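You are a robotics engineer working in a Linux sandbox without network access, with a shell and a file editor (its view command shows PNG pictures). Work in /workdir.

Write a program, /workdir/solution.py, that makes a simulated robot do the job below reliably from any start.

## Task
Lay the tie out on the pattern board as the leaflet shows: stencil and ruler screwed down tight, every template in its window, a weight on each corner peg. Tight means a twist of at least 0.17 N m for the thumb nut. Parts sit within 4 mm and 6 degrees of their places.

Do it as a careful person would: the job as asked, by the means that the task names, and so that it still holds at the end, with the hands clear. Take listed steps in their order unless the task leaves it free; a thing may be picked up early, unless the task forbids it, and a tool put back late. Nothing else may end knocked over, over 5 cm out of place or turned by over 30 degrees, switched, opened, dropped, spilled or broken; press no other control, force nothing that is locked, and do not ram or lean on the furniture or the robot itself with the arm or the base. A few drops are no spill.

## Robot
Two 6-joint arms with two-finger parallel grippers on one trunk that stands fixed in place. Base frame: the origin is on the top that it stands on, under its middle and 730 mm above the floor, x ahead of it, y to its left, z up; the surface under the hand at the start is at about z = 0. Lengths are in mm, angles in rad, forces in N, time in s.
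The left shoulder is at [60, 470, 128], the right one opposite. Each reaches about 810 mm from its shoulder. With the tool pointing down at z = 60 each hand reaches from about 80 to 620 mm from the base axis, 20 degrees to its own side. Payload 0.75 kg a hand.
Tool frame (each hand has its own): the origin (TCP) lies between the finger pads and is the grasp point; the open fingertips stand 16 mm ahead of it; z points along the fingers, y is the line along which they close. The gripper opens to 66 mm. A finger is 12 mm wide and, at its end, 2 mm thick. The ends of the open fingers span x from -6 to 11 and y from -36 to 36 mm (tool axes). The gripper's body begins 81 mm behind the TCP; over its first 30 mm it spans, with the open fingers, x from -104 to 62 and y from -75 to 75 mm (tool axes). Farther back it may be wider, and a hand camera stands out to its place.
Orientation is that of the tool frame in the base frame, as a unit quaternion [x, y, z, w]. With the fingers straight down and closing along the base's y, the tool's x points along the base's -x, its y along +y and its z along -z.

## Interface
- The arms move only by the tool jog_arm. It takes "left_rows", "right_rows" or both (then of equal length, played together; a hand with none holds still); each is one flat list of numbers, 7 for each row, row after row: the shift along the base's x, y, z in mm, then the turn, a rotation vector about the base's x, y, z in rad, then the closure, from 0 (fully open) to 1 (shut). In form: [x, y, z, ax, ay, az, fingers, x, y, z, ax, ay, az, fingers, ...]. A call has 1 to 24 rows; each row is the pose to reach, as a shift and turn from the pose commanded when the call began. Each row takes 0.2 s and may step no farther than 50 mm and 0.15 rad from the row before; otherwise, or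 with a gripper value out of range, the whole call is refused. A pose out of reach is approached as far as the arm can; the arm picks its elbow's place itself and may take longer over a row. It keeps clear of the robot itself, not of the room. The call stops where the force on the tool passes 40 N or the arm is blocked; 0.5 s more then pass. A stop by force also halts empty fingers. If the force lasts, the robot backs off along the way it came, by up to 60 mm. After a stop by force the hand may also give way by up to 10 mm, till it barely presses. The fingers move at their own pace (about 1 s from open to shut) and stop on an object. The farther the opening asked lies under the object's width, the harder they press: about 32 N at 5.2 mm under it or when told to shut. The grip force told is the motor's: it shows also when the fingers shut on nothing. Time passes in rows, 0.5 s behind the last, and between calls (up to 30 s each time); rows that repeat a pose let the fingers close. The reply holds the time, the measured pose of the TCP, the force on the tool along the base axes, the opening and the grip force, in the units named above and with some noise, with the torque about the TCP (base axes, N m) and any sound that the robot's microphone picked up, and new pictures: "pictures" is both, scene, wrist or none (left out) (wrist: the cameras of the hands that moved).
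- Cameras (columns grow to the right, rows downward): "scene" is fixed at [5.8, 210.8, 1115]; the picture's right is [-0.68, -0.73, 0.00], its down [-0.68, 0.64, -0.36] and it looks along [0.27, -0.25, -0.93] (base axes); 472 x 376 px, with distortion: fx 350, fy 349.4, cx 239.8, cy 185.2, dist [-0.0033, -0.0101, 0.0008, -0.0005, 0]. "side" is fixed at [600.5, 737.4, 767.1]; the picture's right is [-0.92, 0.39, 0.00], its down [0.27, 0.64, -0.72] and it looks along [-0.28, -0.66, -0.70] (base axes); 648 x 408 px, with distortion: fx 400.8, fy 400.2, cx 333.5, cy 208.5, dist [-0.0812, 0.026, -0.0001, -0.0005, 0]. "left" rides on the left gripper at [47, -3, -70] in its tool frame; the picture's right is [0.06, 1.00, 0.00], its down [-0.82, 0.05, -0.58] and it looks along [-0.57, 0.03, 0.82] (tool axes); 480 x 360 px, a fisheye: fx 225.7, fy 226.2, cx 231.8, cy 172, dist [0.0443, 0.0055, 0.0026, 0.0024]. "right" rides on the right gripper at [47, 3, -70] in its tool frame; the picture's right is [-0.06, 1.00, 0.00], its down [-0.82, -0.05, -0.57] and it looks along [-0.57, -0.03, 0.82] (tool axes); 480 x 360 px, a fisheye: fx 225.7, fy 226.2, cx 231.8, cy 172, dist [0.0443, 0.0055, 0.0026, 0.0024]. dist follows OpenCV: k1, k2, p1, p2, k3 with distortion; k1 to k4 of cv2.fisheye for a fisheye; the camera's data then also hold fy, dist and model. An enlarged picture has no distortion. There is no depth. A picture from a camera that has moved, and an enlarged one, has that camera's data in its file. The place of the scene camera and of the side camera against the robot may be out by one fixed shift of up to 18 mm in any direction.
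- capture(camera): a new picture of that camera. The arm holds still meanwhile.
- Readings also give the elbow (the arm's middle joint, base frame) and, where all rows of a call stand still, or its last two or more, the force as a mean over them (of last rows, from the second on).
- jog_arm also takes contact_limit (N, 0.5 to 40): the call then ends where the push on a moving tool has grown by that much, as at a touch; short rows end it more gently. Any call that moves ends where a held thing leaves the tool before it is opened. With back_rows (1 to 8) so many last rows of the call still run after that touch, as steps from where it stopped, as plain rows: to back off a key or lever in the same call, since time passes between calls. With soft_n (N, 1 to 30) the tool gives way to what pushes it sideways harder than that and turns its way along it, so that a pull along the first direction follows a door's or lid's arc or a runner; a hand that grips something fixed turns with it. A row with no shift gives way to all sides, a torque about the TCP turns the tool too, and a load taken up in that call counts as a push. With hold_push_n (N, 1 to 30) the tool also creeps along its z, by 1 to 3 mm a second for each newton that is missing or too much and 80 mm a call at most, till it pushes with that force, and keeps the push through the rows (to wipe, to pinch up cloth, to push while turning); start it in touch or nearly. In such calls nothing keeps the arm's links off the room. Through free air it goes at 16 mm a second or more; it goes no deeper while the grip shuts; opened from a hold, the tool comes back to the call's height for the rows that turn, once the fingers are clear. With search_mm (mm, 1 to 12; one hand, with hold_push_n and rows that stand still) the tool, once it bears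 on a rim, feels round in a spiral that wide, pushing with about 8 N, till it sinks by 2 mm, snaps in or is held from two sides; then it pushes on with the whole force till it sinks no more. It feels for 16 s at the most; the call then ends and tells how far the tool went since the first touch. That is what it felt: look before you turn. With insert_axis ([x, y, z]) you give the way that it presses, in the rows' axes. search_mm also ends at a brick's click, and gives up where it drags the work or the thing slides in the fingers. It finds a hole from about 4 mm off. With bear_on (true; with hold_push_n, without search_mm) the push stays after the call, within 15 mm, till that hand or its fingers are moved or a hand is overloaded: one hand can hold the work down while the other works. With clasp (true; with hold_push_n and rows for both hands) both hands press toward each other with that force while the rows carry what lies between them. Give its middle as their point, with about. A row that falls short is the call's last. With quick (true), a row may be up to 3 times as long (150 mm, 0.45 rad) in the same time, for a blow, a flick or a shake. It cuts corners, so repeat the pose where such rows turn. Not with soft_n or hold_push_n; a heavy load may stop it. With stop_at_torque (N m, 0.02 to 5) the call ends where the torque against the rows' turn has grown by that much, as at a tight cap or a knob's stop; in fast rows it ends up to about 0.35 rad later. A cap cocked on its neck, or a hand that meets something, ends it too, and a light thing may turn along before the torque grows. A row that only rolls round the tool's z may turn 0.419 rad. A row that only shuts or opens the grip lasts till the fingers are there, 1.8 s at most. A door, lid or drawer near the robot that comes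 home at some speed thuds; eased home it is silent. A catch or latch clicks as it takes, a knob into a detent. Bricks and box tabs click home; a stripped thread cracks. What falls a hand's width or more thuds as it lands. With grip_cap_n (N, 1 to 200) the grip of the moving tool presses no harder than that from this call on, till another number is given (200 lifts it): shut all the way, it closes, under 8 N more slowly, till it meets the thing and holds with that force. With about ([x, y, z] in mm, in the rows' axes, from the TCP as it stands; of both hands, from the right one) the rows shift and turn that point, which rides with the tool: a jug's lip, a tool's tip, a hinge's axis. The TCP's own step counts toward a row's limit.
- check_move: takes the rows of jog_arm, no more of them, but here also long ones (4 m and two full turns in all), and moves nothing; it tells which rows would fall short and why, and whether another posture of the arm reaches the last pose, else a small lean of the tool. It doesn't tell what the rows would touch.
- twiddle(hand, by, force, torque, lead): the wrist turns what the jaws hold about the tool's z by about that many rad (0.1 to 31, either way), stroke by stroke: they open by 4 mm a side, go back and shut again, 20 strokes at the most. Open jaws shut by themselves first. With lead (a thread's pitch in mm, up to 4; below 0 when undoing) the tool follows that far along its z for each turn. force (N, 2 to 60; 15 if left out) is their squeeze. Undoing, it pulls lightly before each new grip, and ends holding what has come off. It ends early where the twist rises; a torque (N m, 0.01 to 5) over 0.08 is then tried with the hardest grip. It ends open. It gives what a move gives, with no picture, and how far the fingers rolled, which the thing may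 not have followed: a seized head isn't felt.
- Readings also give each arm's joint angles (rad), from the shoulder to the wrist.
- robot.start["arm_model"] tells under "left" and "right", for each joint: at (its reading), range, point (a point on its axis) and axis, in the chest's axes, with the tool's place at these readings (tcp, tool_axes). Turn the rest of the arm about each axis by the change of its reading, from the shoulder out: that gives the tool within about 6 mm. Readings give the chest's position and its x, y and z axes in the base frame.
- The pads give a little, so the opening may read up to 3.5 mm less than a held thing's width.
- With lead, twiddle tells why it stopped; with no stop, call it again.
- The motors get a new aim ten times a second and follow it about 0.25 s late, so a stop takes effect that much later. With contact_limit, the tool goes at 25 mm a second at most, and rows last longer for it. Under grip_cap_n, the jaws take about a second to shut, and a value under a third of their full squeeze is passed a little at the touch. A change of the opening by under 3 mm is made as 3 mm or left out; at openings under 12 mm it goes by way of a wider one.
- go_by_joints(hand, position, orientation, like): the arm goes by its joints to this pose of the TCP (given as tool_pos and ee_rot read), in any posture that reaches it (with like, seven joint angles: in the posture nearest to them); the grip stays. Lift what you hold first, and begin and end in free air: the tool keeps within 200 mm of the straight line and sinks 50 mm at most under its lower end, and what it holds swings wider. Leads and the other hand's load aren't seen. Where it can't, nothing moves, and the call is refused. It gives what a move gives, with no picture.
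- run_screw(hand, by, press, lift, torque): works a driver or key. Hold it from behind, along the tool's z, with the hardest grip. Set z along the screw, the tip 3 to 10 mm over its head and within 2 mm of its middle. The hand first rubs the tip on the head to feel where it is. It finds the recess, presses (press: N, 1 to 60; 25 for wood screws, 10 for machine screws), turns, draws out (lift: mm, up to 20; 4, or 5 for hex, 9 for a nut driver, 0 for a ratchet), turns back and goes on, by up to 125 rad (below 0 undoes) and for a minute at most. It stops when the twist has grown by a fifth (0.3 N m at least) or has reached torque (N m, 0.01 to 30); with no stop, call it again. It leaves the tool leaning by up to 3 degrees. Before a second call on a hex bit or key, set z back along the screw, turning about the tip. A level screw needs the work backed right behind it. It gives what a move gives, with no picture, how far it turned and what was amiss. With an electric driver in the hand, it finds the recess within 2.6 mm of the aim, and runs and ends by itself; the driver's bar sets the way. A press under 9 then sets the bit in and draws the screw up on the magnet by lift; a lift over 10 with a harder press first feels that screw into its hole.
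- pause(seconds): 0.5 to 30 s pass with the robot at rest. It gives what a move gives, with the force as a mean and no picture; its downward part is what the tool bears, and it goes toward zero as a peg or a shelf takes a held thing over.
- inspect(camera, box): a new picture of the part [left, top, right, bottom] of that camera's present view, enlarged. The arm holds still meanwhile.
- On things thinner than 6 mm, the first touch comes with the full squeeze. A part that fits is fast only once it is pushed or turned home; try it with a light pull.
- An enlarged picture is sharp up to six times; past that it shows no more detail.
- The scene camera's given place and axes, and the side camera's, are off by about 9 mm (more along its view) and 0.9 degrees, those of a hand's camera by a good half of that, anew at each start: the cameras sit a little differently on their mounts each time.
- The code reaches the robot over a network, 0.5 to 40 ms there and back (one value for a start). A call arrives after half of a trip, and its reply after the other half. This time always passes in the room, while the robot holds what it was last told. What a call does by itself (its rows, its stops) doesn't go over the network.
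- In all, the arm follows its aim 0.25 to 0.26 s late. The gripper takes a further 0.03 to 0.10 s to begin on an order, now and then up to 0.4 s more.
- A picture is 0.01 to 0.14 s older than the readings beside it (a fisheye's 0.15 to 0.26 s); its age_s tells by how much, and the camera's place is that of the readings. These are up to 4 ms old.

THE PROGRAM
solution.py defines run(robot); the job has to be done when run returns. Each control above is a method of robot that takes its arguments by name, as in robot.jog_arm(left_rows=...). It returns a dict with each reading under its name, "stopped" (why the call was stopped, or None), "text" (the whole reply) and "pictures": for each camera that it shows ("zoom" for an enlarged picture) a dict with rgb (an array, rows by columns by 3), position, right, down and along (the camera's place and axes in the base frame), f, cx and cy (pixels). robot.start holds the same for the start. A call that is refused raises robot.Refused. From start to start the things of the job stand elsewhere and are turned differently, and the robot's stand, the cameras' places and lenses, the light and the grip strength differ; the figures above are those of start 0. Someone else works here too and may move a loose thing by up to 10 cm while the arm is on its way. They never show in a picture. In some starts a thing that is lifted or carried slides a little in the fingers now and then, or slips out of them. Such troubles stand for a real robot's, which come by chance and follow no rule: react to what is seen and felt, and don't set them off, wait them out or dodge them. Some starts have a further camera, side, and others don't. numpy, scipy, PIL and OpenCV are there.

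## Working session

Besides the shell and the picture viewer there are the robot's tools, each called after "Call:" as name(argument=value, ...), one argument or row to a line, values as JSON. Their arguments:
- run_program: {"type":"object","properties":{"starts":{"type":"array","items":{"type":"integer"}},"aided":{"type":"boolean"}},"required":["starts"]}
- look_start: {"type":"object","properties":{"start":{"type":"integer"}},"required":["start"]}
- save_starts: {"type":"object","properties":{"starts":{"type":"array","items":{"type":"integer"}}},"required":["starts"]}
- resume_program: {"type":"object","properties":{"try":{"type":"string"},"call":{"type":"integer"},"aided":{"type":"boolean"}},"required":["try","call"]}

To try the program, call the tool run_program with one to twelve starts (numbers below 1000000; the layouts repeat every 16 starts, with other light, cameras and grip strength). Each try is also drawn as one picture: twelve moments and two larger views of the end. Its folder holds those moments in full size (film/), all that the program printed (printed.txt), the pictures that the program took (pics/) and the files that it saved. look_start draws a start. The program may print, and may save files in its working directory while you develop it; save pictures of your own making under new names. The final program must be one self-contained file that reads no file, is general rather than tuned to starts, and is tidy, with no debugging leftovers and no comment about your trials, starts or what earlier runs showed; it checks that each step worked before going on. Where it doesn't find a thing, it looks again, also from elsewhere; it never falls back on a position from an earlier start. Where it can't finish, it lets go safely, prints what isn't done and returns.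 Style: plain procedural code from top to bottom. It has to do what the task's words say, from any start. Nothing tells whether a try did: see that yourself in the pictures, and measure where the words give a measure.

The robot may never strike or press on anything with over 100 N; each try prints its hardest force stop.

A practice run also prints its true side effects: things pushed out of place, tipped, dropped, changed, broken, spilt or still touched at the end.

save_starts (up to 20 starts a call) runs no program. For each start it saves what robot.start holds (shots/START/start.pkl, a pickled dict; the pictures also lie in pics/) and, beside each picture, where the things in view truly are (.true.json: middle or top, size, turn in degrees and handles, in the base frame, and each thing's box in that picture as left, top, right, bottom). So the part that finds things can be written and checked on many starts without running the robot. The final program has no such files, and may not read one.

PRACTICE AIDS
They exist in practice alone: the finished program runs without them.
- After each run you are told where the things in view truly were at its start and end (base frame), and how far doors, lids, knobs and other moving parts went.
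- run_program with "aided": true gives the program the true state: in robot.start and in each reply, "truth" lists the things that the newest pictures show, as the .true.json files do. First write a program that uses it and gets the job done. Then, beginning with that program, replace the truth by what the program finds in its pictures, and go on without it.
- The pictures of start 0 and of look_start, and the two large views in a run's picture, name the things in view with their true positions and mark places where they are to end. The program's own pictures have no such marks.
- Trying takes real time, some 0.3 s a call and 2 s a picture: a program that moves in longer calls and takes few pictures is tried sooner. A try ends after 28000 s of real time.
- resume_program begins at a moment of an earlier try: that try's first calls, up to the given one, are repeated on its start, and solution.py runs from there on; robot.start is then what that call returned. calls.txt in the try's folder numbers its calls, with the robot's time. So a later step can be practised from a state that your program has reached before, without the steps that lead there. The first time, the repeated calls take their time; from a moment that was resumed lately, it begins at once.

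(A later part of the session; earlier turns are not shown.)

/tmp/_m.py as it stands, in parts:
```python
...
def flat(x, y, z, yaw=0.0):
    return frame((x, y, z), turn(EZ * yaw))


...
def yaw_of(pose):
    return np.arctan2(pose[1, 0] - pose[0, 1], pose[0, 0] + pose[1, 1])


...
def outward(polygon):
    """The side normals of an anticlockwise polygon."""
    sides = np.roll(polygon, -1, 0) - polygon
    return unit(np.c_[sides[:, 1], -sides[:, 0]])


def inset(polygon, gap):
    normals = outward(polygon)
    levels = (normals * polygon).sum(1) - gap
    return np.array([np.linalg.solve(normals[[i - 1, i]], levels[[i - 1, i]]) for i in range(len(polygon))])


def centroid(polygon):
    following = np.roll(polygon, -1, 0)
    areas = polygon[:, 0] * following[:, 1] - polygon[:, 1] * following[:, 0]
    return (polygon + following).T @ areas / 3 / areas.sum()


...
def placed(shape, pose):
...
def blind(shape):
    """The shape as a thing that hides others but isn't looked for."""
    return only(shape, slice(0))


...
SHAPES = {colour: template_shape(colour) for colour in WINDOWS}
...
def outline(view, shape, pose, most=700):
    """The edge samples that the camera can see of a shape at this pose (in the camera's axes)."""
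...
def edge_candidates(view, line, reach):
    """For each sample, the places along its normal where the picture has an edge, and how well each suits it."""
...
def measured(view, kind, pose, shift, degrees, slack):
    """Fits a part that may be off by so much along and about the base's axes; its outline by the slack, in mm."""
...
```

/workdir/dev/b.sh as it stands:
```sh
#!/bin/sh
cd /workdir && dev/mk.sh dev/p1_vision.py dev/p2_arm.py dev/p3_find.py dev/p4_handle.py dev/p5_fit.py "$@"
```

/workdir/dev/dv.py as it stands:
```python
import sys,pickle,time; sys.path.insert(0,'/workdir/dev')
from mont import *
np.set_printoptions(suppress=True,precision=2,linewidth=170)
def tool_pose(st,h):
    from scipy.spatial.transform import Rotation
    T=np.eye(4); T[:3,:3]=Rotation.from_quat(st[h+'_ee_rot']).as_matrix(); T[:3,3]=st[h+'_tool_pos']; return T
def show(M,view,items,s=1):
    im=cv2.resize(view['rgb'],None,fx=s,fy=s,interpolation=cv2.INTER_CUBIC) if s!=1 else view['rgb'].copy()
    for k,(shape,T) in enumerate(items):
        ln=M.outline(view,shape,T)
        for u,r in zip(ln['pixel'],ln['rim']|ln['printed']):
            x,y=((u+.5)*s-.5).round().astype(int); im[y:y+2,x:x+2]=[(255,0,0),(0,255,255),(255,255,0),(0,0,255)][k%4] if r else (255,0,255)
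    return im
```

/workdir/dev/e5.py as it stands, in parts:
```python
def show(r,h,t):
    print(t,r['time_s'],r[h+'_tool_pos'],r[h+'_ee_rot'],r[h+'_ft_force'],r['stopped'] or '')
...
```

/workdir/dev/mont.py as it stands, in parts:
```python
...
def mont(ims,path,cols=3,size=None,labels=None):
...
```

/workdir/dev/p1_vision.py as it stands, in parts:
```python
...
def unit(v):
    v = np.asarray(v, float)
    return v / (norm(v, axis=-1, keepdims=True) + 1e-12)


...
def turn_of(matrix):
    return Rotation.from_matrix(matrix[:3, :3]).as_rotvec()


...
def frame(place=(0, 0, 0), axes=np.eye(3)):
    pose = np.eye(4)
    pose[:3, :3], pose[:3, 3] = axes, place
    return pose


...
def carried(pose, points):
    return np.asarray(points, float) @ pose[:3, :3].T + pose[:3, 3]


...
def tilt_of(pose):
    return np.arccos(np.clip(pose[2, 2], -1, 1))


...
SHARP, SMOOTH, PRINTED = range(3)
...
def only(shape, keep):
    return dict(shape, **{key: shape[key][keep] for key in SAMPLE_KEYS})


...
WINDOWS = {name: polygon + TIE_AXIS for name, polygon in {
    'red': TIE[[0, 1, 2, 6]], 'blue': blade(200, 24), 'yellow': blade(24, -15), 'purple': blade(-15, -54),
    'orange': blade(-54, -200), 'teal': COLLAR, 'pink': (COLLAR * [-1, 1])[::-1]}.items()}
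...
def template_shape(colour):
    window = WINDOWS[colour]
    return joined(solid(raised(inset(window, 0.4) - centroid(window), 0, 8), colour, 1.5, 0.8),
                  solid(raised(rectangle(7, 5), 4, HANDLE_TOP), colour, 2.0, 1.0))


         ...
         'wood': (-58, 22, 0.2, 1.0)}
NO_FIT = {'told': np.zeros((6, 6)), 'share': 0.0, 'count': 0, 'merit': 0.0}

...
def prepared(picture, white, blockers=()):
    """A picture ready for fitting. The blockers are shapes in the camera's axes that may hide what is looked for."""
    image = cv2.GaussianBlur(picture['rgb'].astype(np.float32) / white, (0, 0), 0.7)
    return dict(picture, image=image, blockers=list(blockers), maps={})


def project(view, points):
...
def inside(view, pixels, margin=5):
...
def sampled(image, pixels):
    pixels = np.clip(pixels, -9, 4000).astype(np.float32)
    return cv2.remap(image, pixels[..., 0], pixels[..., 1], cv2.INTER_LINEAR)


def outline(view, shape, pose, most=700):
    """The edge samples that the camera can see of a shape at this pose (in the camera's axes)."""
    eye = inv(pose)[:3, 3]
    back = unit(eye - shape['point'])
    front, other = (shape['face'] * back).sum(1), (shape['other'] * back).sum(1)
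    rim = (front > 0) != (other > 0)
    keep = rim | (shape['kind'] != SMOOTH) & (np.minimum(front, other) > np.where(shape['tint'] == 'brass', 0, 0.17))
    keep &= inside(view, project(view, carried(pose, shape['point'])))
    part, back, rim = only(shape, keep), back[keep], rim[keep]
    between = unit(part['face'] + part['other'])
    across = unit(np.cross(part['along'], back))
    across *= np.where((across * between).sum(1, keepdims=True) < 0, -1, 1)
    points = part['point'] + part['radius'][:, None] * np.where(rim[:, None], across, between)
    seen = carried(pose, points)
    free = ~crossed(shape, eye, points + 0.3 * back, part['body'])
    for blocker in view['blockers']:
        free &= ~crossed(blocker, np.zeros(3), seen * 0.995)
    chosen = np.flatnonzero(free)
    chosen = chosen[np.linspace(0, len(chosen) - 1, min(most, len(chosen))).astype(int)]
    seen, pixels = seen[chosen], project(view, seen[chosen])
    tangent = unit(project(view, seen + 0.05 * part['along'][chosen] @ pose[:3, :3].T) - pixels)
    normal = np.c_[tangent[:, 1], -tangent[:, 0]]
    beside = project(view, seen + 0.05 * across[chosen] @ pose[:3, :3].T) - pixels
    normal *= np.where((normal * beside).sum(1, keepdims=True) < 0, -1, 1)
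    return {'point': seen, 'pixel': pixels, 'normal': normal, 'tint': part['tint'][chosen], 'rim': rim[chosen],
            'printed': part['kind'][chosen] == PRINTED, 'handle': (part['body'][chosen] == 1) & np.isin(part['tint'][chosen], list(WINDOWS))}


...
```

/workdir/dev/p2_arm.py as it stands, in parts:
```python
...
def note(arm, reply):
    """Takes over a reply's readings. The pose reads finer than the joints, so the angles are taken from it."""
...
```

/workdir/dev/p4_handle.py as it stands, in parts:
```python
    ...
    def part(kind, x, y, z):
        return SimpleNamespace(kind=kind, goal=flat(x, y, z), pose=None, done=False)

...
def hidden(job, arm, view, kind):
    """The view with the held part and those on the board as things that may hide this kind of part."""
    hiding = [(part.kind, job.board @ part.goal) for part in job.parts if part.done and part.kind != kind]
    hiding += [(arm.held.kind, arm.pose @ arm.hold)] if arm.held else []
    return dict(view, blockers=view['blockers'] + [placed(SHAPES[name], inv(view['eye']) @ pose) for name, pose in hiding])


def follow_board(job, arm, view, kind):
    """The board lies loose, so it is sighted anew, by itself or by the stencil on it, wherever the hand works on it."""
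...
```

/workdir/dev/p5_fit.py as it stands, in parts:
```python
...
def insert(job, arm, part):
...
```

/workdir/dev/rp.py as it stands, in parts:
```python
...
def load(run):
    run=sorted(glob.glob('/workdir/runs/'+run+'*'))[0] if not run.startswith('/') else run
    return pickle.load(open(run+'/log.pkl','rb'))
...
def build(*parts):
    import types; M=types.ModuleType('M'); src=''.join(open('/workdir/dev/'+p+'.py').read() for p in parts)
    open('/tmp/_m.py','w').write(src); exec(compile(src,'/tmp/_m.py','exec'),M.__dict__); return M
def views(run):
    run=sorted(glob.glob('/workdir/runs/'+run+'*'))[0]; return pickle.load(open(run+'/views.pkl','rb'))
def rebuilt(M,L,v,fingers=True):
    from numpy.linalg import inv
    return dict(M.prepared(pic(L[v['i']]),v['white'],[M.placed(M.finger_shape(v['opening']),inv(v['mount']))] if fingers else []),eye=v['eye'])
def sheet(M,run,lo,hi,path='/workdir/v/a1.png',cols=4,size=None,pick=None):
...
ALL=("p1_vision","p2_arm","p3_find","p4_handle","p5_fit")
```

```bash
cd /workdir && head -150 runs/019_start3/printed.txt | cut -c1-200 | grep -v "closed\|at grip\|checkpoint" | head -120
```

```text
restored left 1.99
restored right 0.1
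[1] sighted stencil 0.91 257 [-1.68 -1.75 -0.26] [-0.    0.01 -0.17]
[1] INSTALL blue right 2.68 False 10 21.77
[4] locate blue 0.99 113 0.62 [ 481.36 -321.93    8.03] [-0.66 -1.31 -0.  ] 0.71
[9] hold 0.99 82 0.58 [ 0.3   0.59 -0.53] [0.57 2.24 0.26] 8.9
[14] hold 0.96 86 0.58 [ 3.54  0.81 -3.84] [ 0.34 -0.4   0.27] 8.9
[14] sighted stencil 0.89 350 [-0.69 -0.48 -0.05] [ 0.12  0.04 -0.22]
[27] tap 6 [ 0.41  1.04  9.21  1.16 -0.22  0.16] [ 0.62 -0.07  0.39  0.4  -0.09 -0.12] -2.0:-0.2 -3.6:0.0 -5.2:1.1 -7.9:1.2 -8.7:4.7 -8.8:4.4
[33] sighted stencil 0.85 349 [ 0.02 -0.78 -0.04] [0.05 0.03 0.  ]
[33] verify blue 0.68 89 [-1.36  0.93  0.  ] [0.57 9.15 2.04]
[33] INSTALL red right 0.51 True 14 0.0
[37] locate red 1.0 115 0.6 [ 316.18 -353.52    9.55] [ 0.85 -0.04  1.18] 0.31
[43] hold 1.0 81 0.51 [ 0.68 -1.92 -0.06] [-0.3  -1.55  0.29] 12.9
[48] set down [0.43 1.55 0.24]
[51] INSTALL red left 0.27 False 14 0.0
[58] locate red 0.9 91 0.45 [143.74  -0.26  -4.01] [ 3.21 -0.44 -4.49] 2.99
[64] hold 0.76 60 0.41 [ 0.97  0.16 -1.14] [-4.33 -0.89 -0.31] 13.2
[69] hold 0.71 57 0.41 [-1.08 -0.1   0.01] [-0.27  1.23 -0.22] 13.2
[69] sighted stencil 0.74 144 [0.53 1.39 0.06] [ 0.21 -0.01  0.14]
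[82] tap 7 [ 0.85 -0.47 10.99 -0.04 -0.38 -0.  ] [-1.87  1.46 -0.31  0.93  0.43 -0.03] -1.8:1.7 -3.6:-0.2 -4.8:0.6 -9.6:-0.7 -11.4:0.4
[88] sighted stencil 0.78 261 [ 0.19  0.38 -0.13] [ 0.09  0.03 -0.29]
[88] verify red 0.66 68 [-0.5   4.7   1.54] [ 8.81 -1.12  3.13]
[88] INSTALL orange right 0.01 False 14 0.0
[93] locate orange 0.96 113 0.67 [ 500.63 -417.74    7.62] [ 0.7  -0.07 -0.17] 0.76
[98] hold 0.98 91 0.58 [-0.6   1.14 -0.36] [1.52 0.26 0.35] 12.9
[105] hold 0.87 81 0.68 [ 0.73  1.51 -2.78] [-0.52 -0.97 -0.55] 12.9
[105] sighted stencil 0.86 126 [-0.85 -1.13 -0.36] [-0.15  0.05  0.18]
[114] tap 4 [ 0.43  0.18 11.25 -0.36 -0.69  0.12] [ 0.66  0.18  0.5  -0.86 -0.21  0.19] -5.2:-0.3 -7.1:0.0 -8.0:1.7 -10.8:0.3
[120] sighted stencil 0.91 215 [-0.26 -0.06 -0.29] [-0.18 -0.01 -0.09]
[120] verify orange 0.91 111 [ 1.25  1.24 -2.38] [-0.3   1.21 -0.03]
[120] INSTALL purple right 0.1 False 10 0.0
[124] locate purple 1.0 133 0.75 [ 315.98 -268.89    8.82] [ 0.55  0.1  -0.38] 0.23
[129] hold 0.98 112 0.58 [ 0.64  0.59 -0.32] [ 2.78 -1.19  0.07] 8.9
[134] hold 0.8 86 0.44 [ 0.14 -0.42 -0.45] [-1.09  0.36 -0.8 ] 8.9
[134] sighted stencil 0.77 179 [-0.1  -0.86 -0.54] [0.   0.08 0.33]
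[144] tap 4 [ 0.71  1.24 10.05  0.58 -0.41 -0.1 ] [ 0.5  -0.17  0.23  0.    0.04 -0.12] -0.6:1.4 -2.0:1.3 -6.2:1.1 -6.3:4.0 -9.8:3.4
[150] sighted stencil 0.86 227 [ 0.02 -0.12  0.4 ] [-0.03  0.08  0.14]
[150] verify purple 0.95 106 [ 1.26 -0.17 -2.5 ] [-0.77  2.57  0.55]
[150] INSTALL yellow right 0.55 True 10 11.46
[154] locate yellow 1.0 111 0.75 [ 381.27 -445.76    8.81] [ 0.67 -1.11  1.15] 0.13
[159] hold 1.0 84 0.69 [ 0.46 -0.35 -0.92] [ 0.29 -0.21  0.02] 9.2
[164] set down [ 1.41 -0.51 -0.56]
[167] INSTALL yellow left 2.57 False 10 21.77
[175] locate yellow 1.0 101 0.78 [142.56  -1.34  -0.07] [ 1.2  -0.46  0.41] 0.21
[182] hold 1.0 69 0.59 [ 0.54 -0.03 -1.68] [ 0.59  0.83 -0.2 ] 9.2
[188] hold 0.85 64 0.67 [ 0.   -0.29  1.49] [-0.61  1.67  0.04] 8.9
[188] sighted stencil 0.69 127 [2.45 0.11 0.03] [-0.05  0.02  0.22]
[203] tap 7 [-0.15 -0.46 10.56  0.18  0.21 -0.01] [-0.7   1.28  0.62  1.07  0.54  0.15] -3.0:0.1 -6.5:-0.6 -6.5:1.0 -9.5:1.6 -9.5:3.5 -9.5:4.9 -9.9:6.8
[209] sighted stencil 0.67 134 [0.31 0.38 0.86] [-0.04 -0.02  0.08]
[209] verify yellow 1.0 80 [-1.15  0.64  0.05] [-0.33  0.42 -0.09]
[209] INSTALL teal right 0.51 True 10 0.0
[215] locate teal 0.98 110 0.65 [ 395.77 -273.14    8.84] [0.23 0.36 0.26] 0.85
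[220] hold 1.0 68 0.54 [0.92 0.41 0.77] [ 1.15 -2.45  0.48] 8.9
[225] set down [ 1.31 -0.8   0.65]
[228] INSTALL teal left 0.83 False 14 11.46
[236] locate teal 0.89 83 0.56 [143.99  -2.63  -1.56] [ 2.13 -2.59 -2.21] 1.42
[241] hold 1.0 47 0.56 [ 0.24 -0.67  2.65] [-3.19  0.33 -0.25] 12.9
[246] hold 0.92 53 0.61 [-0.15  0.29 -1.82] [ 5.71 -1.43  0.1 ] 12.9
[246] sighted stencil 0.61 119 [-0.41  1.74  0.01] [ 0.04  0.09 -0.16]
[258] tap 5 [ 0.29 -0.79 10.55 -0.51 -0.27 -0.13] [-1.25 -1.53 -0.35 -0.26  0.47 -0.21] -0.1:1.3 -1.5:0.2 -3.1:1.3 -8.3:0.2 -8.7:2.1 -10.9:0.9
[264] sighted stencil 0.73 147 [-1.29 -1.44 -0.57] [-0.05  0.   -0.28]
[264] verify teal 0.97 79 [ 0.56 -0.85 -1.32] [-0.95  0.6  -0.17]
[264] INSTALL pink right 0.52 True 14 0.0
[269] locate pink 1.0 90 0.71 [ 398.19 -346.09    8.87] [ 0.6  -0.75  0.02] 2.16
[275] hold 1.0 53 0.66 [ 0.36 -1.07 -0.71] [-0.26  0.41 -0.27] 12.9
[280] set down [ 0.96  0.36 -0.11]
[283] INSTALL pink left 0.25 False 14 0.0
[291] locate pink 0.85 79 0.58 [141.98   0.12   1.02] [ 1.36 -0.7   1.1 ] 0.19
[296] hold 0.78 39 0.35 [-0.08 -0.62 -2.4 ] [1.35 0.69 0.11] 12.9
[301] hold 1.0 54 0.52 [0.3  1.06 1.4 ] [1.15 0.62 0.24] 12.9
[301] sighted stencil 0.72 113 [-0.04  0.79  0.1 ] [-0.05  0.02 -0.22]
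[315] tap 8 [ 0.08 -1.01  9.96  0.4   0.36 -0.22] [-0.21  0.03  0.12  0.96  0.94 -0.2 ] -0.4:0.3 -1.2:1.5 -6.5:2.1 -7.7:2.6 -9.9:2.8
[321] sighted stencil 0.67 150 [0.2  0.15 0.26] [ 0.01 -0.01  0.09]
[321] verify pink 0.88 81 [0.14 0.34 0.43] [ 2.23  0.3  -0.09]
[321] INSTALL weight left 0.02 False 50 0.0
[325] locate weight 0.78 97 0.66 [229.14 165.44  17.09] [ 0.38 -1.52  2.8 ] 1.19
[330] hold 0.76 94 0.5 [ 0.97 -1.09 -2.31] [ 0.09 -0.32  1.05] 48.5
[335] hold 0.83 101 0.46 [ 0.03 -0.14 -0.27] [-1.16  0.08 -0.02] 48.5
[335] sighted board 0.9 208 [ 0.04  1.02 -2.14] [-0.09  0.01 -0.1 ]
[344] tap 3 [ 0.71 -1.8  17.26 -0.59 -0.38  0.11] [ 0.19 -0.92  8.1  -0.24  0.47  0.08] -0.1:0.0 -3.2:-0.7 -3.7:0.6 -6.2:0.9 -9.2:1.8
[345] down [ 1.28 -0.29  0.59  0.16 -0.13 -0.03]
[351] sighted board 0.93 268 [ 0.23 -0.17 -0.83] [-0.17 -0.   -0.04]
[351] verify weight 0.57 66 [ 0.93 -0.84 -1.4 ] [-4.48 -0.61  1.41]
[351] INSTALL weight right 0.69 False 50 0.0
[357] locate weight 0.76 96 0.56 [ 231.81 -203.32   16.51] [-0.61  1.61  1.2 ] 0.35
[362] hold 0.85 110 0.56 [ 0.45  1.77 -0.08] [ 0.09  0.39 -0.59] 48.5
[368] hold 0.82 108 0.53 [ 0.24  0.29 -0.56] [ 0.97 -0.18 -1.48] 48.5
[368] sighted board 0.98 99 [-0.52 -0.79 -0.57] [0.18 0.06 0.63]
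[373] tap 0 [ 0.98  1.2  17.15 -0.05  0.01 -0.11] [-0.18 -0.49 10.78  0.17 -0.76 -0.03] 0.3:1.2 -3.5:0.1 -5.3:1.7 -6.4:1.7
[374] down [ 0.02 -1.06  1.1   0.08  0.05 -0.07]
[380] sighted board 0.99 156 [ 0.37 -0.36 -0.24] [ 0.1   0.09 -0.19]
[380] verify weight 0.67 84 [-0.37  0.25  0.85] [-0.16  0.11 -1.3 ]
[380] INSTALL weight right 0.51 True 50 0.0
[385] locate weight 0.78 95 0.6 [ 233.5  -293.96   17.34] [0.08 1.06 0.14] 0.5
[393] hold 0.81 105 0.55 [ 0.1   1.01 -1.04] [ 0.41 -0.09 -1.14] 48.5
[398] set down [ 0.84  1.31 -0.97]
[401] INSTALL weight left 0.26 False 50 0.0
[409] locate weight 0.82 100 0.58 [141.42  -0.83   0.41] [ 0.7  -0.99  1.47] 1.41
[415] hold 0.77 95 0.45 [ 0.08  0.66 -1.32] [-0.44 -0.49 -2.68] 48.5
[420] hold 0.84 107 0.52 [-0.31 -0.64  1.26] [-0.57 -0.01  0.91] 48.5
[420] sighted board 0.81 126 [ 0.11  1.01 -1.26] [-0.25  0.04 -0.34]
[425] tap 1 [-0.75 -1.18 17.14  0.24 -0.3  -0.18] [-0.51  0.27  9.64 -0.24  0.01 -0.22] -2.1:0.7 -3.8:3.7 -7.5:1.7
[426] down [-0.38  0.26  1.72 -0.14 -0.03  0.1 ]
[432] sighted board 0.89 148 [-0.03  0.11 -0.23] [-0.23  0.07 -0.13]
[432] verify weight 0.59 69 [ 0.48 -1.14  0.04] [-7.05 -6.57 -0.37]
[432] INSTALL weight right 0.0 False 50 0.0
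[438] locate weight 0.76 97 0.58 [ 234.7  -385.46   18.71] [0.29 0.46 3.34] 1.35
```

View /workdir/runs/019_start3/film.png

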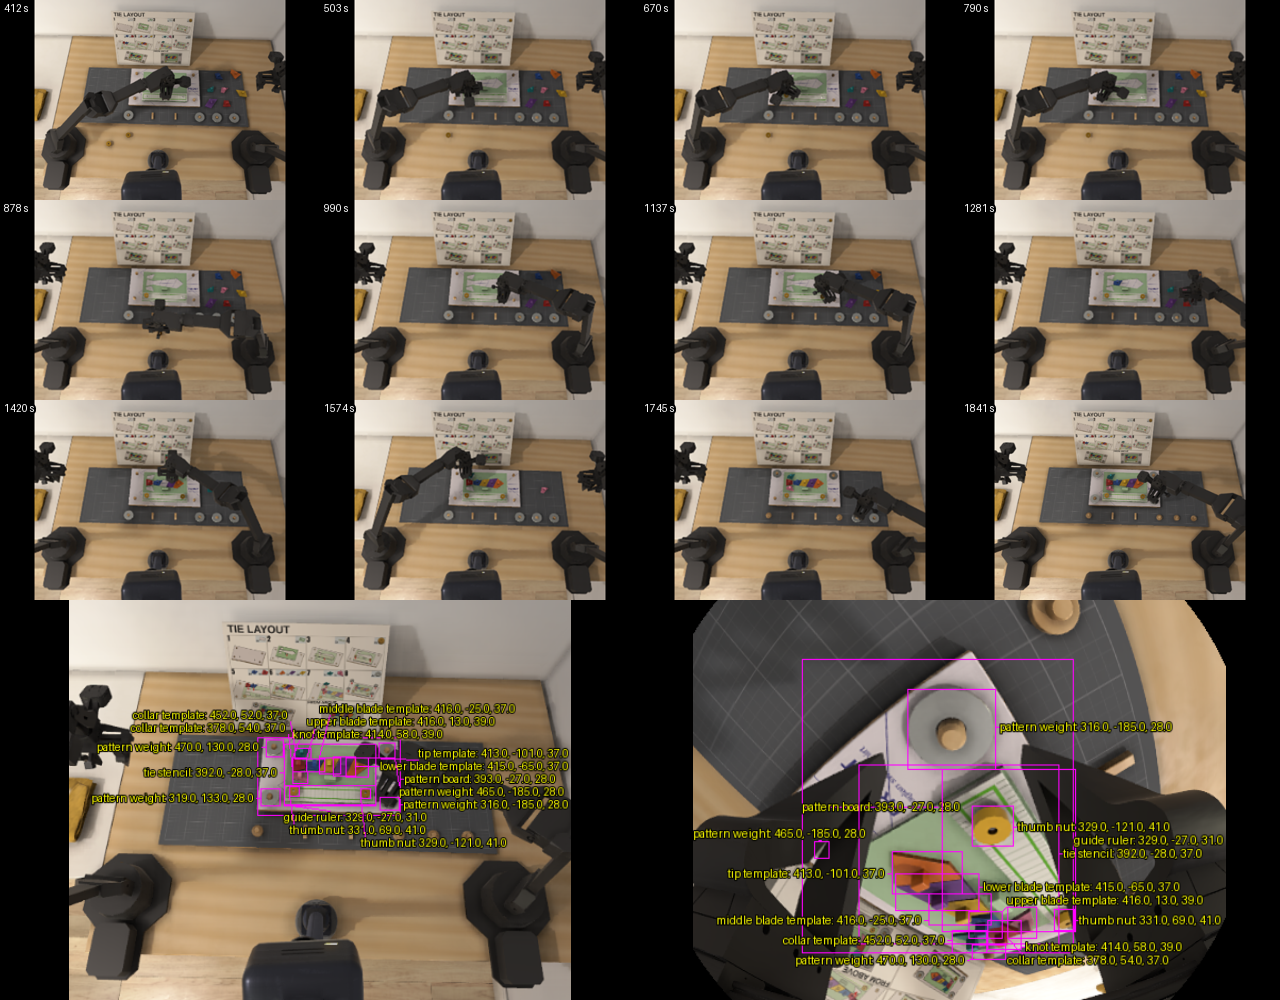

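```bash
cd /workdir && python3 - <<'E'
import sys; sys.path.insert(0,'/workdir/dev')
from rp import *
M=build(*ALL)
sheet(M,'019',0,0,pick=[9,14,33,58,64,69,88,98,105,120,150,246])
E
```

```text
(no output)
```

View /workdir/v/a1.png

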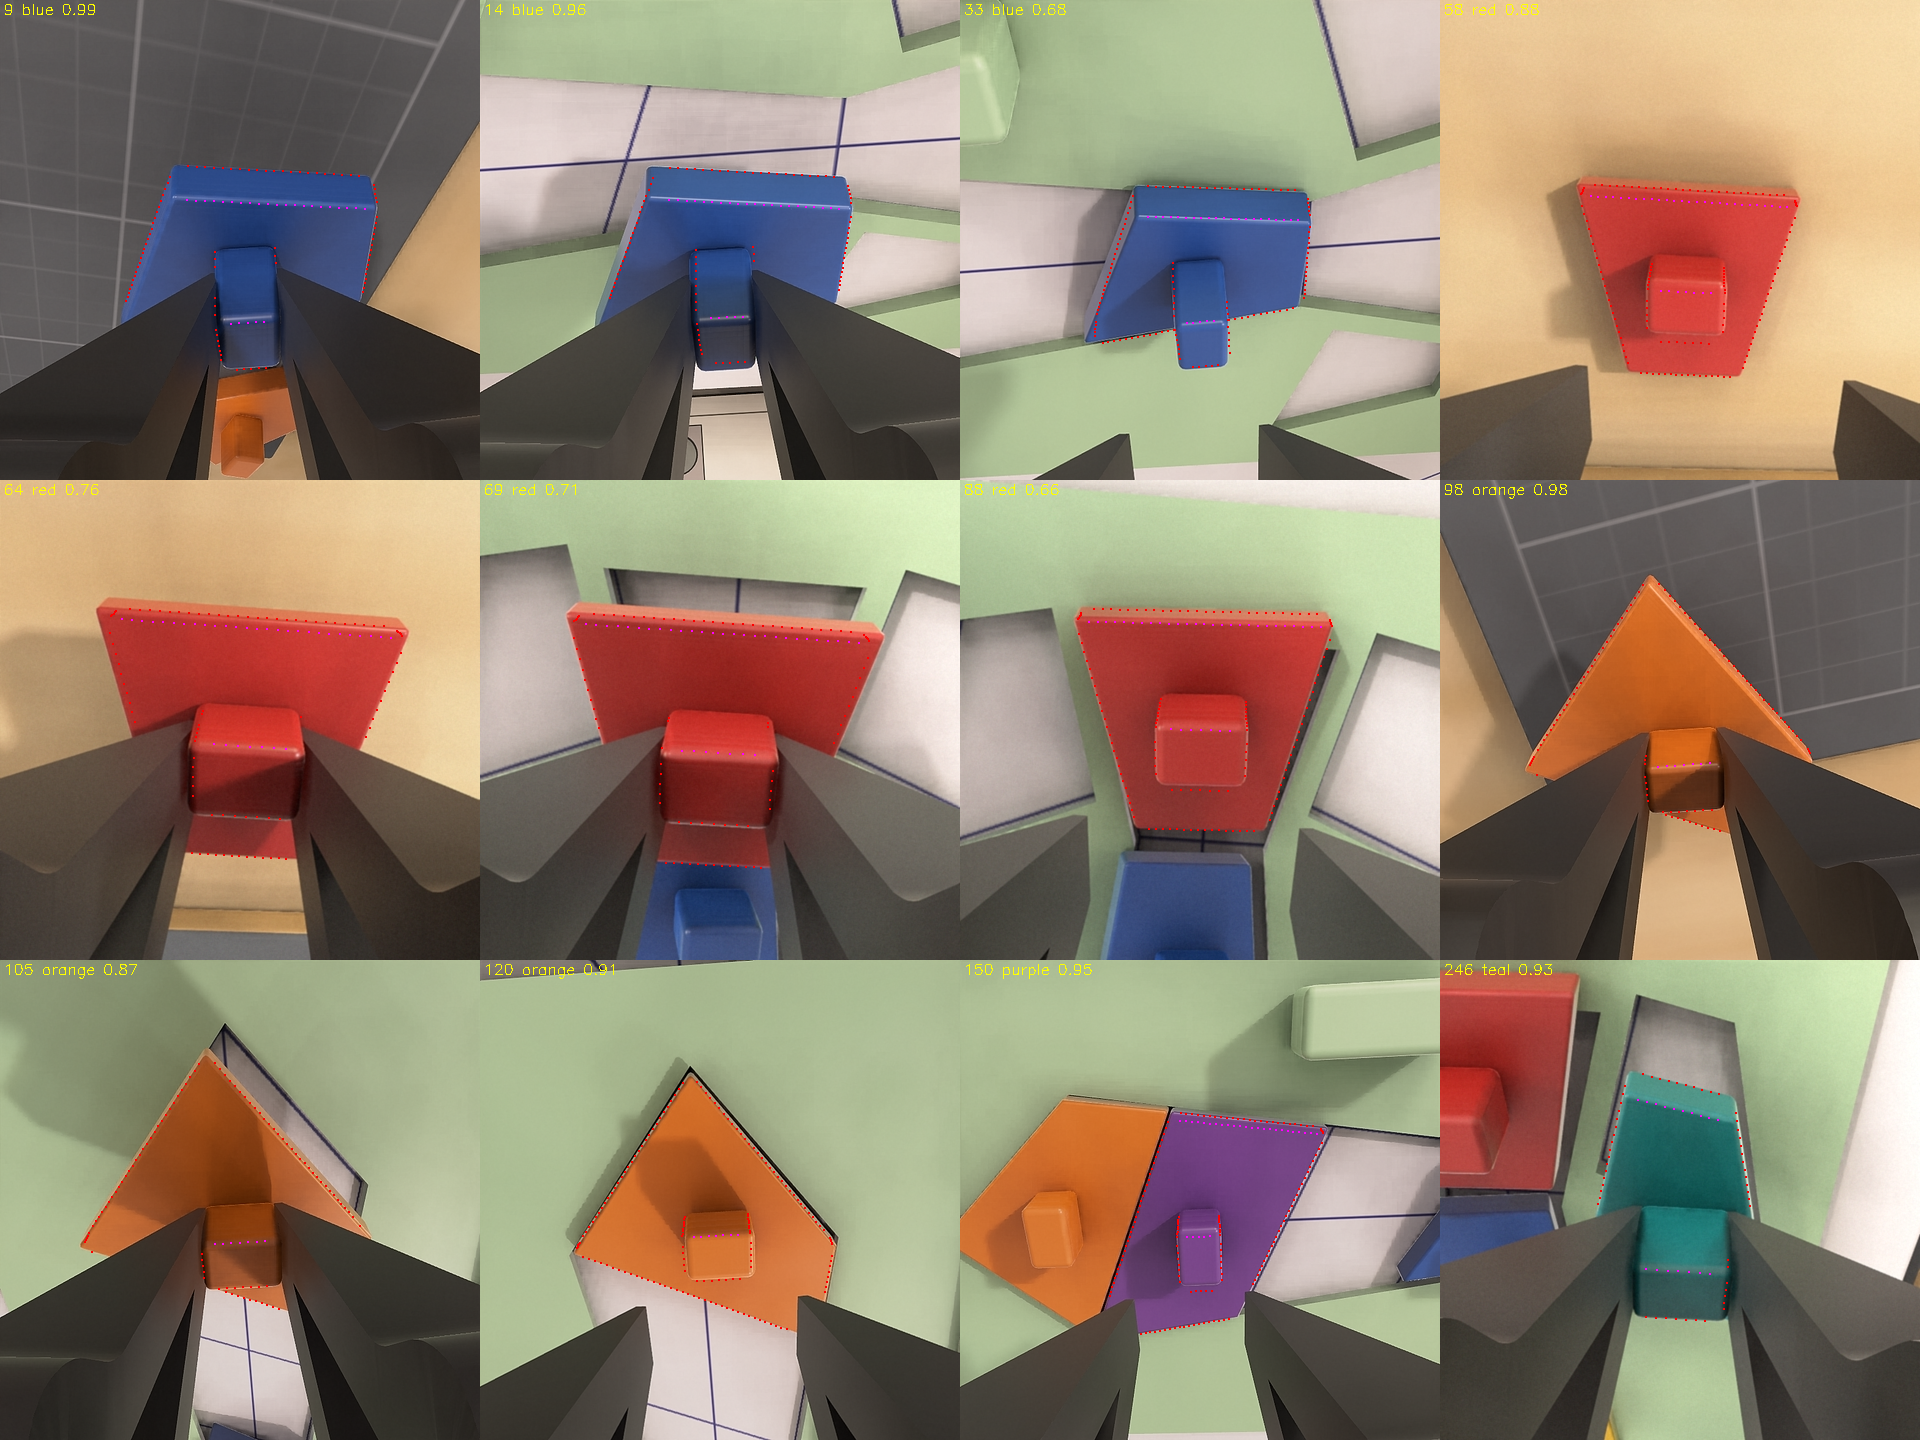

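```bash
cd /workdir && cp dev/p1_vision.py dev/old_p1.py && python3 - <<'E'
s=open('dev/p1_vision.py').read()
old=s[s.index("    rim = (front > 0) != (other > 0)\n"):s.index("    part, back, rim = only(shape, keep)")]
new='''    pixels = project(view, carried(pose, shape['point']))
    mirrors = GRAZING * np.isin(shape['tint'], list(WINDOWS)) * (sampled(view['glow'], pixels[None])[0] > 95)
    rim = (front > mirrors) != (other > mirrors)
    keep = rim | (shape['kind'] != SMOOTH) & (np.minimum(front, other) > np.where(shape['tint'] == 'brass', 0, 0.17 + mirrors / 2))
    keep &= inside(view, pixels)
'''
s=s.replace(old,new)
s=s.replace("""    return dict(picture, image=image, blockers=list(blockers), maps={})""","""    glow = cv2.dilate(cv2.blur(image.min(-1), (5, 5)), np.ones((21, 21)))
    return dict(picture, image=image, glow=glow, blockers=list(blockers), maps={})""")
s=s.replace("""NO_FIT = {""","""GRAZING = 0.36  # under this cosine a glossy face mirrors bright surroundings and shows no tint of its own
NO_FIT = {""")
open('dev/p1_vision.py','w').write(s)
E
cat > dev/t40.py <<'E'
import sys; sys.path.insert(0,'/workdir/dev')
from rp import *
from numpy.linalg import inv,norm
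M=build(*ALL)
L=load('019'); V=views('019')
items=[]
for v in V:
    ks=[f for f in v['fits'] if f[0] and f[0][0] in M.WINDOWS]
    if not ks: continue
    best=max(ks,key=lambda f:f[4]); kind=best[0][0]; pose=v['eye']@best[2]
    w=rebuilt(M,L,v)
    if v['opening']<15:
        j=v['i']
        while not (L[j]['name']=='jog_arm' and L[j]['r'][v['hand']+'_gripper_width']<15 and [e for e in L[:j] if e['name']=='jog_arm'][-1]['r'][v['hand']+'_gripper_width']>15): j-=1
        # tool at closing, in corrected frame (approx by offset to this view)
        jj=max(k for k in range(v['i']) if L[k]['name']=='jog_arm')
        if v['i']-j<4: Tc=M.frame(np.array(L[j]['r'][v['hand']+'_tool_pos'])-L[jj]['r'][v['hand']+'_tool_pos'])@v['pose']; lvl=9 if Tc[0,3]>200 else 0
        ref=lambda p,Tc=Tc,v=v,lvl=lvl:(Tc@inv(v['pose'])@p)[2,3]-lvl; what='hold'
    else:
        lv=24 if pose[2,3]>18 else 9 if pose[0,3]>200 else 0; ref=lambda p,lv=lv:p[2,3]-lv; what='verify' if lv==24 else 'locate'
    items.append((v['i'],kind,what,w,pose,ref))
for g in map(float,sys.argv[1:]):
    M.GRAZING=g; out={}
    for i,kind,what,w,pose,ref in items:
        eye=w['eye'][:3,3]; ray=M.unit(pose[:3,3]-eye)
        p0=M.frame(-ray*ref(pose)/ray[2])@pose
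        f=M.measured(w,kind,p0,3,3,2)
        out.setdefault(what,[]).append((i,ref(f['pose']),f['share'],np.degrees(M.tilt_of(f['pose']))))
    print('GRAZING',g)
    for k,o in out.items():
        o=np.array(o); print('  ',k,'rms %.2f mean %.2f share %.2f'%(np.sqrt((o[:,1]**2).mean()),o[:,1].mean(),o[:,2].mean()),' '.join('%d:%.1f'%(a[0],a[1]) for a in o), '| tilt',o[:,3].round(1) if k!='hold' else '')
E
python3 dev/t40.py 0 0.25 0.36 0.45
```

```text
GRAZING 0.0
   locate rms 1.49 mean -0.73 share 0.96 4:-1.0 37:0.6 58:-4.0 93:-1.3 124:-0.0 154:-0.2 175:-0.1 215:-0.2 236:-1.5 269:-1.4 291:1.1 | tilt [0.7 0.3 3.1 0.8 0.7 0.2 0.2 0.9 1.4 6.8 0.2]
   hold rms 2.35 mean -1.65 share 0.92 9:-1.5 14:-5.6 43:-0.1 64:-3.8 69:-3.8 98:-2.0 105:-4.9 129:-0.3 134:-0.4 159:-0.9 182:-1.3 188:0.2 220:-0.3 241:-1.5 246:-1.5 275:-0.8 296:-1.4 301:0.0 | tilt 
   verify rms 1.75 mean -0.82 share 0.88 33:-0.3 88:-1.6 120:-2.5 150:-2.1 209:2.0 264:-2.0 321:0.7 | tilt [ 9.8 12.2  1.3  3.   5.3  1.2  2.3]
GRAZING 0.25
   locate rms 1.61 mean -0.51 share 0.98 4:-1.0 37:0.6 58:-4.0 93:-1.3 124:-0.0 154:-0.2 175:-0.0 215:-0.2 236:-1.1 269:-1.1 291:2.7 | tilt [ 0.7  0.3  3.1  0.8  0.7  0.5  3.3  0.9  1.4 14.1  4.9]
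   hold rms 1.19 mean -0.81 share 0.96 9:-1.6 14:-1.9 43:-0.1 64:-0.8 69:-0.6 98:-1.9 105:-2.6 129:-0.4 134:-0.9 159:-0.6 182:-1.3 188:0.2 220:-0.3 241:-1.2 246:-1.5 275:-0.7 296:0.8 301:0.7 | tilt 
   verify rms 1.50 mean 0.57 share 0.97 33:1.8 88:1.8 120:0.0 150:-1.8 209:1.4 264:-1.0 321:1.7 | tilt [10.7  7.5  1.1  1.   3.   1.1  2.6]
GRAZING 0.36
   locate rms 1.60 mean -0.32 share 0.98 4:-1.0 37:0.6 58:-4.0 93:-1.3 124:-0.0 154:0.0 175:-0.0 215:-0.2 236:0.8 269:-1.1 291:2.7 | tilt [ 0.7  0.3  3.1  0.8  0.7  2.9  3.3  0.9  1.2 14.1  4.9]
   hold rms 1.17 mean -0.68 share 0.92 9:-1.6 14:-1.9 43:-0.4 64:-0.8 69:-0.6 98:-1.9 105:-2.6 129:-0.4 134:-0.9 159:0.3 182:-1.3 188:0.2 220:-0.3 241:0.8 246:-1.5 275:-0.6 296:0.5 301:0.8 | tilt 
   verify rms 1.64 mean 0.69 share 0.98 33:1.8 88:1.8 120:-0.0 150:-1.7 209:1.4 264:-1.0 321:2.5 | tilt [10.7  7.5  1.1  0.9  3.   1.   4.5]
GRAZING 0.45
   locate rms 1.60 mean -0.32 share 0.98 4:-1.0 37:0.6 58:-4.0 93:-1.3 124:-0.0 154:0.0 175:-0.0 215:-0.2 236:0.8 269:-1.1 291:2.7 | tilt [ 0.7  0.3  3.1  0.8  0.7  2.9  3.3  0.9  1.2 14.1  4.9]
   hold rms 1.16 mean -0.67 share 0.92 9:-1.6 14:-1.9 43:-0.4 64:-0.8 69:-0.6 98:-1.9 105:-2.6 129:-0.4 134:-0.7 159:0.3 182:-1.3 188:0.2 220:-0.3 241:0.8 246:-1.6 275:-0.6 296:0.6 301:0.7 | tilt 
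   verify rms 1.62 mean 0.67 share 0.99 33:1.8 88:1.8 120:-0.0 150:-1.7 209:1.4 264:-1.0 321:2.4 | tilt [10.7  7.5  1.1  0.9  3.   1.   4.1]
```

```bash
cd /workdir && cat > dev/t41.py <<'E'
import sys; sys.path.insert(0,'/workdir/dev')
sys.argv=sys.argv[:1]
exec(open('dev/t40.py').read())
for c,w in M.WINDOWS.items(): print(c,np.ptp(M.inset(w,0.4),axis=0)[::-1],end='; ')
print()
ims=[];lab=[]
for i,kind,what,w,pose,ref in items:
    eye=w['eye'][:3,3]; ray=M.unit(pose[:3,3]-eye)
    p0=M.frame(-ray*ref(pose)/ray[2])@pose
    if what=='verify' and i<100: continue
    if what!='hold': p0=M.flat(*p0[:3,3],M.yaw_of(p0))
    f=M.measured(w,kind,p0,(2,2,0.05),(2,2,3) if what=='hold' else (0.05,0.05,3),2)
    seen=inv(w['eye'])@f['pose']; ln=M.outline(w,M.SHAPES[kind],seen)
    off,mer=M.edge_candidates(w,ln,10); b=(mer*np.exp(-.5*(off/6)**2)).argmax(1); r=np.arange(len(b))
    mm=off[r,b]*ln['point'][:,2]/w['f']; good=mer[r,b]>0.25
    P=M.carried(inv(seen),ln['point']); poly=M.inset(M.WINDOWS[kind],0.4)-M.centroid(M.WINDOWS[kind]); N=M.outward(poly)
    side=(P[:,:2]@N.T-(N*poly).sum(1)).argmax(1); txt=''
    for s in range(len(poly)):
        for nm,sel in (('t',P[:,2]>6.5),('b',P[:,2]<1.5)):
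            k=good&~ln['handle']&(side==s)&sel&ln['rim']
            if k.sum()>3: txt+=' %d%s:%.2f'%(s,nm,np.median(mm[k]))
    print(kind,what,i,'%.2f'%f['share'],txt)
    if i in (4,58,93,98,105,269,291,321): ims.append(show(M,w,[(M.SHAPES[kind],seen)])); lab.append(i)
mont(ims,'v/a1.png',4,None,lab)
E
python3 dev/t41.py | sort -k1,1 -k3,3n
```

```text
blue locate 4 0.99  0b:-0.10 1b:-0.07 2t:-0.11 3t:-0.07
blue hold 9 1.00  0b:0.03 1b:-0.04 3t:-0.02
blue hold 14 0.98  0b:0.02 1t:-0.04 3t:-0.04
orange locate 93 0.89  0t:-0.43 1b:-0.35 2b:-0.06 3t:-0.08
orange hold 98 0.82  1t:0.68 1b:-0.00 2t:-0.05 2b:-0.09 3t:-0.88
orange hold 105 0.85  1t:-0.06 2t:-0.01 3t:-0.07
orange verify 120 0.93  0t:-0.43 1t:-0.03 2t:-0.01 3t:-0.04
pink locate 269 0.88  0t:0.01 1t:0.01 2t:0.00 3t:1.29
pink hold 275 0.73  0t:-0.05 1t:-0.03 2t:-0.02
pink locate 291 0.99  0t:0.17 1t:0.01 2t:0.18 3t:-0.12
pink hold 296 0.82  0t:-0.20 1t:-0.01 2t:-0.04 3t:0.11
pink hold 301 0.78  0t:0.08 1t:0.07 2t:0.02 3t:-0.01
pink verify 321 0.99  0t:0.17 1t:0.03 2t:0.10 3t:-0.17
purple locate 124 1.00  0b:-0.04 1b:-0.00 3t:-0.05 4t:0.01
purple hold 129 0.81  0t:1.38 0b:-0.05 1b:0.01 3t:-0.08 4t:-0.00
purple hold 134 0.96  0t:-0.02 1t:-0.43 1b:-0.06 3t:-0.06 4t:-0.04
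purple verify 150 1.00  0t:-0.20 1b:-0.04 3t:-0.19 4t:-0.06
red locate 37 1.00  0b:-0.02 1t:0.10 2t:0.00 3t:0.09
red [35.2  40.98]; blue [47.53 34.91]; yellow [56.63 46.36]; purple [61.29 57.58]; orange [60.14 59.75]; teal [43.87 33.44]; pink [43.87 33.44]; 
red hold 43 1.00  0b:-0.05 1t:-0.01 2t:-0.07 3t:-0.01
red locate 58 1.00  1t:-0.15 2t:0.06 3t:-0.10
red hold 64 0.98  0t:-0.05 1t:-0.03 2t:-0.02 3t:-0.02
red hold 69 1.00  0t:-0.05 1t:-0.06 2t:-0.07 3t:-0.04
teal locate 215 0.98  0b:-0.07 1b:-0.01 2t:-0.01 3t:0.01
teal hold 220 0.96  0b:0.01 1b:-0.00 3t:-0.02
teal locate 236 1.00  0t:-0.02 1t:-0.01 2t:-0.16 3t:-0.00
teal hold 241 1.00  0t:0.01 2t:0.00
teal hold 246 1.00  0t:0.03 2t:0.03 3b:-0.01
teal verify 264 1.00  0t:-0.01 0b:-0.05 1t:-0.04 2t:-0.03
yellow locate 154 1.00  0t:-0.01 1t:-0.02 2b:-0.03 3t:-0.01
yellow hold 159 0.82  0t:-0.00 1t:-0.02 2t:0.54 2b:-0.05 3t:-0.00
yellow locate 175 1.00  0t:-0.03 1t:0.01 2t:-0.01 3t:0.03
yellow hold 182 0.82  0t:-0.29 1t:-0.04 2t:-0.05 3t:-0.17
yellow hold 188 0.87  0t:0.02 1t:0.03 2t:-0.04 3t:0.06
yellow verify 209 1.00  0t:0.17 1t:0.05 2t:0.10 3t:0.08
```

```bash
cd /workdir && sed -i 's/glow = cv2.dilate(cv2.blur(image.min(-1), (5, 5)), np.ones((21, 21)))/glow = cv2.dilate(cv2.erode(image.min(-1), np.ones((7, 7))), np.ones((27, 27)))/; s/inset(window, 0.4) - centroid(window), 0, 8), colour, 1.5, 0.8/inset(window, 0.44) - centroid(window), 0, 8), colour, 1.5, 0.8/' dev/p1_vision.py && sed -i 's/> 95)/> 85)/' dev/p1_vision.py && python3 dev/t40.py 0.36 && cat > dev/t42.py <<'E'
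import sys; sys.path.insert(0,'/workdir/dev')
from rp import *
from numpy.linalg import inv,norm
M=build(*ALL); M.dbg=lambda *a:None
L=load('019'); V={v['i']:v for v in views('019')}
def P(job,h,i):
    a=job.arms[h=='right']; M.note(a,L[i]['r']); return a.pose
for k,kind,hv,seat in ((4,'blue',14,27),(5,'red',69,82),(6,'orange',105,114),(7,'purple',134,144),(8,'yellow',188,203),(9,'teal',246,258),(10,'pink',301,315)):
    job=pickle.load(open('runs/019_start3/cp_p%d.pkl'%k,'rb'))[1]
    v=V[hv]; h=v['hand']; arm=job.arms[h=='right']; part=job.parts[k]
    j=max(j for j in range(hv) if L[j]['name']=='jog_arm' and L[j]['r'][h+'_gripper_width']>15)+1
    Tc=P(job,h,j); lvl=9 if Tc[0,3]>200 else 0
    w=rebuilt(M,L,v); f=max([f for f in v['fits'] if f[0]==[kind]],key=lambda f:f[4]); pose=v['eye']@f[2]
    ray=M.unit(pose[:3,3]-v['eye'][:3,3]); dz=(Tc@inv(v['pose'])@pose)[2,3]-lvl
    up=(Tc@inv(v['pose']))[:3,:3]@ray
    p0=M.frame(-ray*dz/up[2])@pose
    f=M.measured(w,kind,p0,(1.5,1.5,0.1),2,2); hold=inv(v['pose'])@f['pose']
    arm.held=part; arm.hold=hold; arm.pose=v['pose']
    fv=rebuilt(M,L,V[hv-1]); b1=M.follow_board(job,arm,fv,'stencil')
    hz=M.hidden(job,arm,w,'stencil'); g=M.measured(hz,'stencil',b1,(0.8,0.8,0.1),(0.05,0.05,0.2),2); b2=g['pose']
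    T=P(job,h,seat)@hold
    def st(b):
        goal=b@part.goal; off=inv(goal)@T; return np.r_[off[:3,3],np.degrees(M.turn_of(off))]
    print(kind,'%.2f'%f['share'],st(b1),st(b2),'%.2f %d'%(g['share'],g['count']))
E
python3 dev/t42.py
```

```text
GRAZING 0.36
   locate rms 1.20 mean 0.09 share 0.99 4:-0.7 37:0.9 58:-1.4 93:-1.1 124:0.3 154:0.2 175:0.3 215:0.2 236:-0.3 269:-0.7 291:3.3 | tilt [ 0.8  0.3  0.6  0.8  0.8  0.2  3.3  0.9  0.7 13.9  5.1]
   hold rms 1.10 mean -0.61 share 0.92 9:-1.4 14:-1.8 43:0.0 64:-0.3 69:-0.4 98:-1.7 105:-2.4 129:-0.1 134:-0.7 159:-0.5 182:-1.0 188:0.4 220:-0.2 241:0.9 246:-1.5 275:-0.3 296:-1.1 301:1.1 | tilt 
   verify rms 1.70 mean 0.96 share 0.98 33:1.7 88:2.2 120:0.3 150:-1.5 209:1.2 264:-0.2 321:2.9 | tilt [11.3  7.5  1.   1.1  0.6  1.3  4.4]
blue 1.00 [-2.77 -1.47  5.77 -3.51 -5.81 -2.12] [-3.07 -1.6   5.73 -3.53 -5.79 -2.29] 0.94 104
red 1.00 [-1.44  3.17  3.4   1.51  0.35 -0.07] [-2.16  3.29  3.45  1.52  0.35 -0.03] 0.82 31
orange 0.85 [ 0.02 -2.33  5.47 -4.09  0.33  0.35] [-0.18 -2.35  5.48 -4.09  0.33  0.3 ] 0.89 24
purple 0.93 [ 0.23 -0.14  1.    0.15  1.27  0.62] [-0.28 -1.32  1.01  0.14  1.26  0.61] 0.94 55
yellow 0.87 [-0.66  1.26  0.52  0.79  0.41  0.11] [-0.66  1.26  0.52  0.79  0.41  0.11] 0.00 0
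teal 1.00 [-1.09 -0.74  1.05 -0.54  1.75  0.2 ] [-1.63 -0.6   1.09 -0.54  1.74  0.34] 0.52 38
pink 0.79 [-0.53  0.35  0.4   1.02  2.8   0.16] [-0.88  0.57  0.43  1.03  2.8   0.35] 0.56 25
```

```bash
cd /workdir && cat > dev/t43.py <<'E'
import sys; sys.path.insert(0,'/workdir/dev')
from rp import *
from numpy.linalg import inv,norm
M=build(*ALL); M.dbg=lambda *a:None
L=load('019'); V={v['i']:v for v in views('019')}
for k,i in ((4,33),(5,88),(6,120),(7,150),(8,209),(9,264),(10,321),(11,351),(12,380),(13,432),(14,459)):
    job=pickle.load(open('runs/019_start3/cp_p%d.pkl'%k,'rb'))[1]
    v=V[i]; arm=job.arms[v['hand']=='right']; part=job.parts[k]
    goal=M.follow_board(job,arm,rebuilt(M,L,V[i-1]),'stencil' if k<11 else 'board')@part.goal
    w=M.hidden(job,arm,rebuilt(M,L,v),part.kind)
    if k<11: w['blockers'].append(M.placed(M.blind(M.SHAPES['stencil']),np.eye(4))) if 0 else None
    out=''
    for sh,dg,sl in (((0.7,0.7,0.1),(0.1,0.1,1),2),(2,4,3)):
        f=M.measured(w,part.kind,goal,sh,dg,sl); d=inv(goal)@f['pose']
        out+=' | %.2f %d %.2f %s %s'%(f['share'],f['count'],f['merit'],d[:3,3].round(1),np.degrees(M.turn_of(d)).round(1))
    print(part.kind,out)
E
python3 dev/t43.py; python3 - <<'E'
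import sys; sys.path.insert(0,'/workdir/dev')
from rp import *
M=build(*ALL)
sheet(M,'019',0,0,pick=[209,264,269,321,351,380,432,459],size=0.8)
E
```

```text
blue  | 0.72 61 0.31 [-0.8  0.7 -0.1] [-0.   0.  -2.6] | 0.94 127 0.61 [-2.7  0.2  1.7] [-1.5 11.1 -0.8]
red  | 0.62 40 0.28 [-0.7  2.3 -0. ] [0.  0.  2.2] | 0.99 91 0.60 [-0.6  4.9  2.2] [ 7.3 -0.9  3.2]
orange  | 0.94 101 0.61 [1.1 0.3 0. ] [ 0.   0.  -0.3] | 0.95 102 0.63 [1.  0.2 0.3] [-0.6  0.7 -0.2]
purple  | 1.00 108 0.54 [ 0.1  0.2 -0.2] [0.  0.1 0.6] | 1.00 109 0.66 [ 0.4  0.1 -1.3] [-0.5 -0.2  0.5]
yellow  | 1.00 80 0.65 [-1.   0.4  0.1] [-0.  -0.   0.1] | 1.00 80 0.68 [-1.1  0.4  0.5] [-0.4  0.4  0.1]
teal  | 1.00 71 0.53 [ 0.8 -0.   0.1] [-0.1  0.  -0.3] | 1.00 71 0.58 [0.6 0.1 0.4] [-0.8  0.9 -0.3]
pink  | 0.98 81 0.50 [0.1 0.1 0.1] [-0.   0.  -0.4] | 1.00 81 0.63 [-0.1  1.2  2.6] [4.3 0.9 0.1]
weight  | 0.61 75 0.32 [1.  0.1 0.1] [-0. -0. -0.] | 0.58 65 0.36 [ 1.  -1.  -1.4] [-6.3 -1.3  2.6]
weight  | 0.69 87 0.40 [-0.5  0.1  0.1] [ 0.   0.  -0.5] | 0.61 74 0.39 [-0.4 -0.5 -1. ] [-2.4  0.5  0.5]
weight  | 0.55 69 0.30 [-0.3 -0.2  0.1] [-0.   0.   0.1] | 0.61 73 0.38 [ 0.4 -1.1  0.1] [-8.2 -5.2 -0.2]
weight  | 0.66 86 0.41 [-0.3 -0.6  0.1] [-0.  -0.  -0.4] | 0.69 92 0.48 [-0.5 -0.8  1. ] [-1.  -0.6 -0.8]
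```

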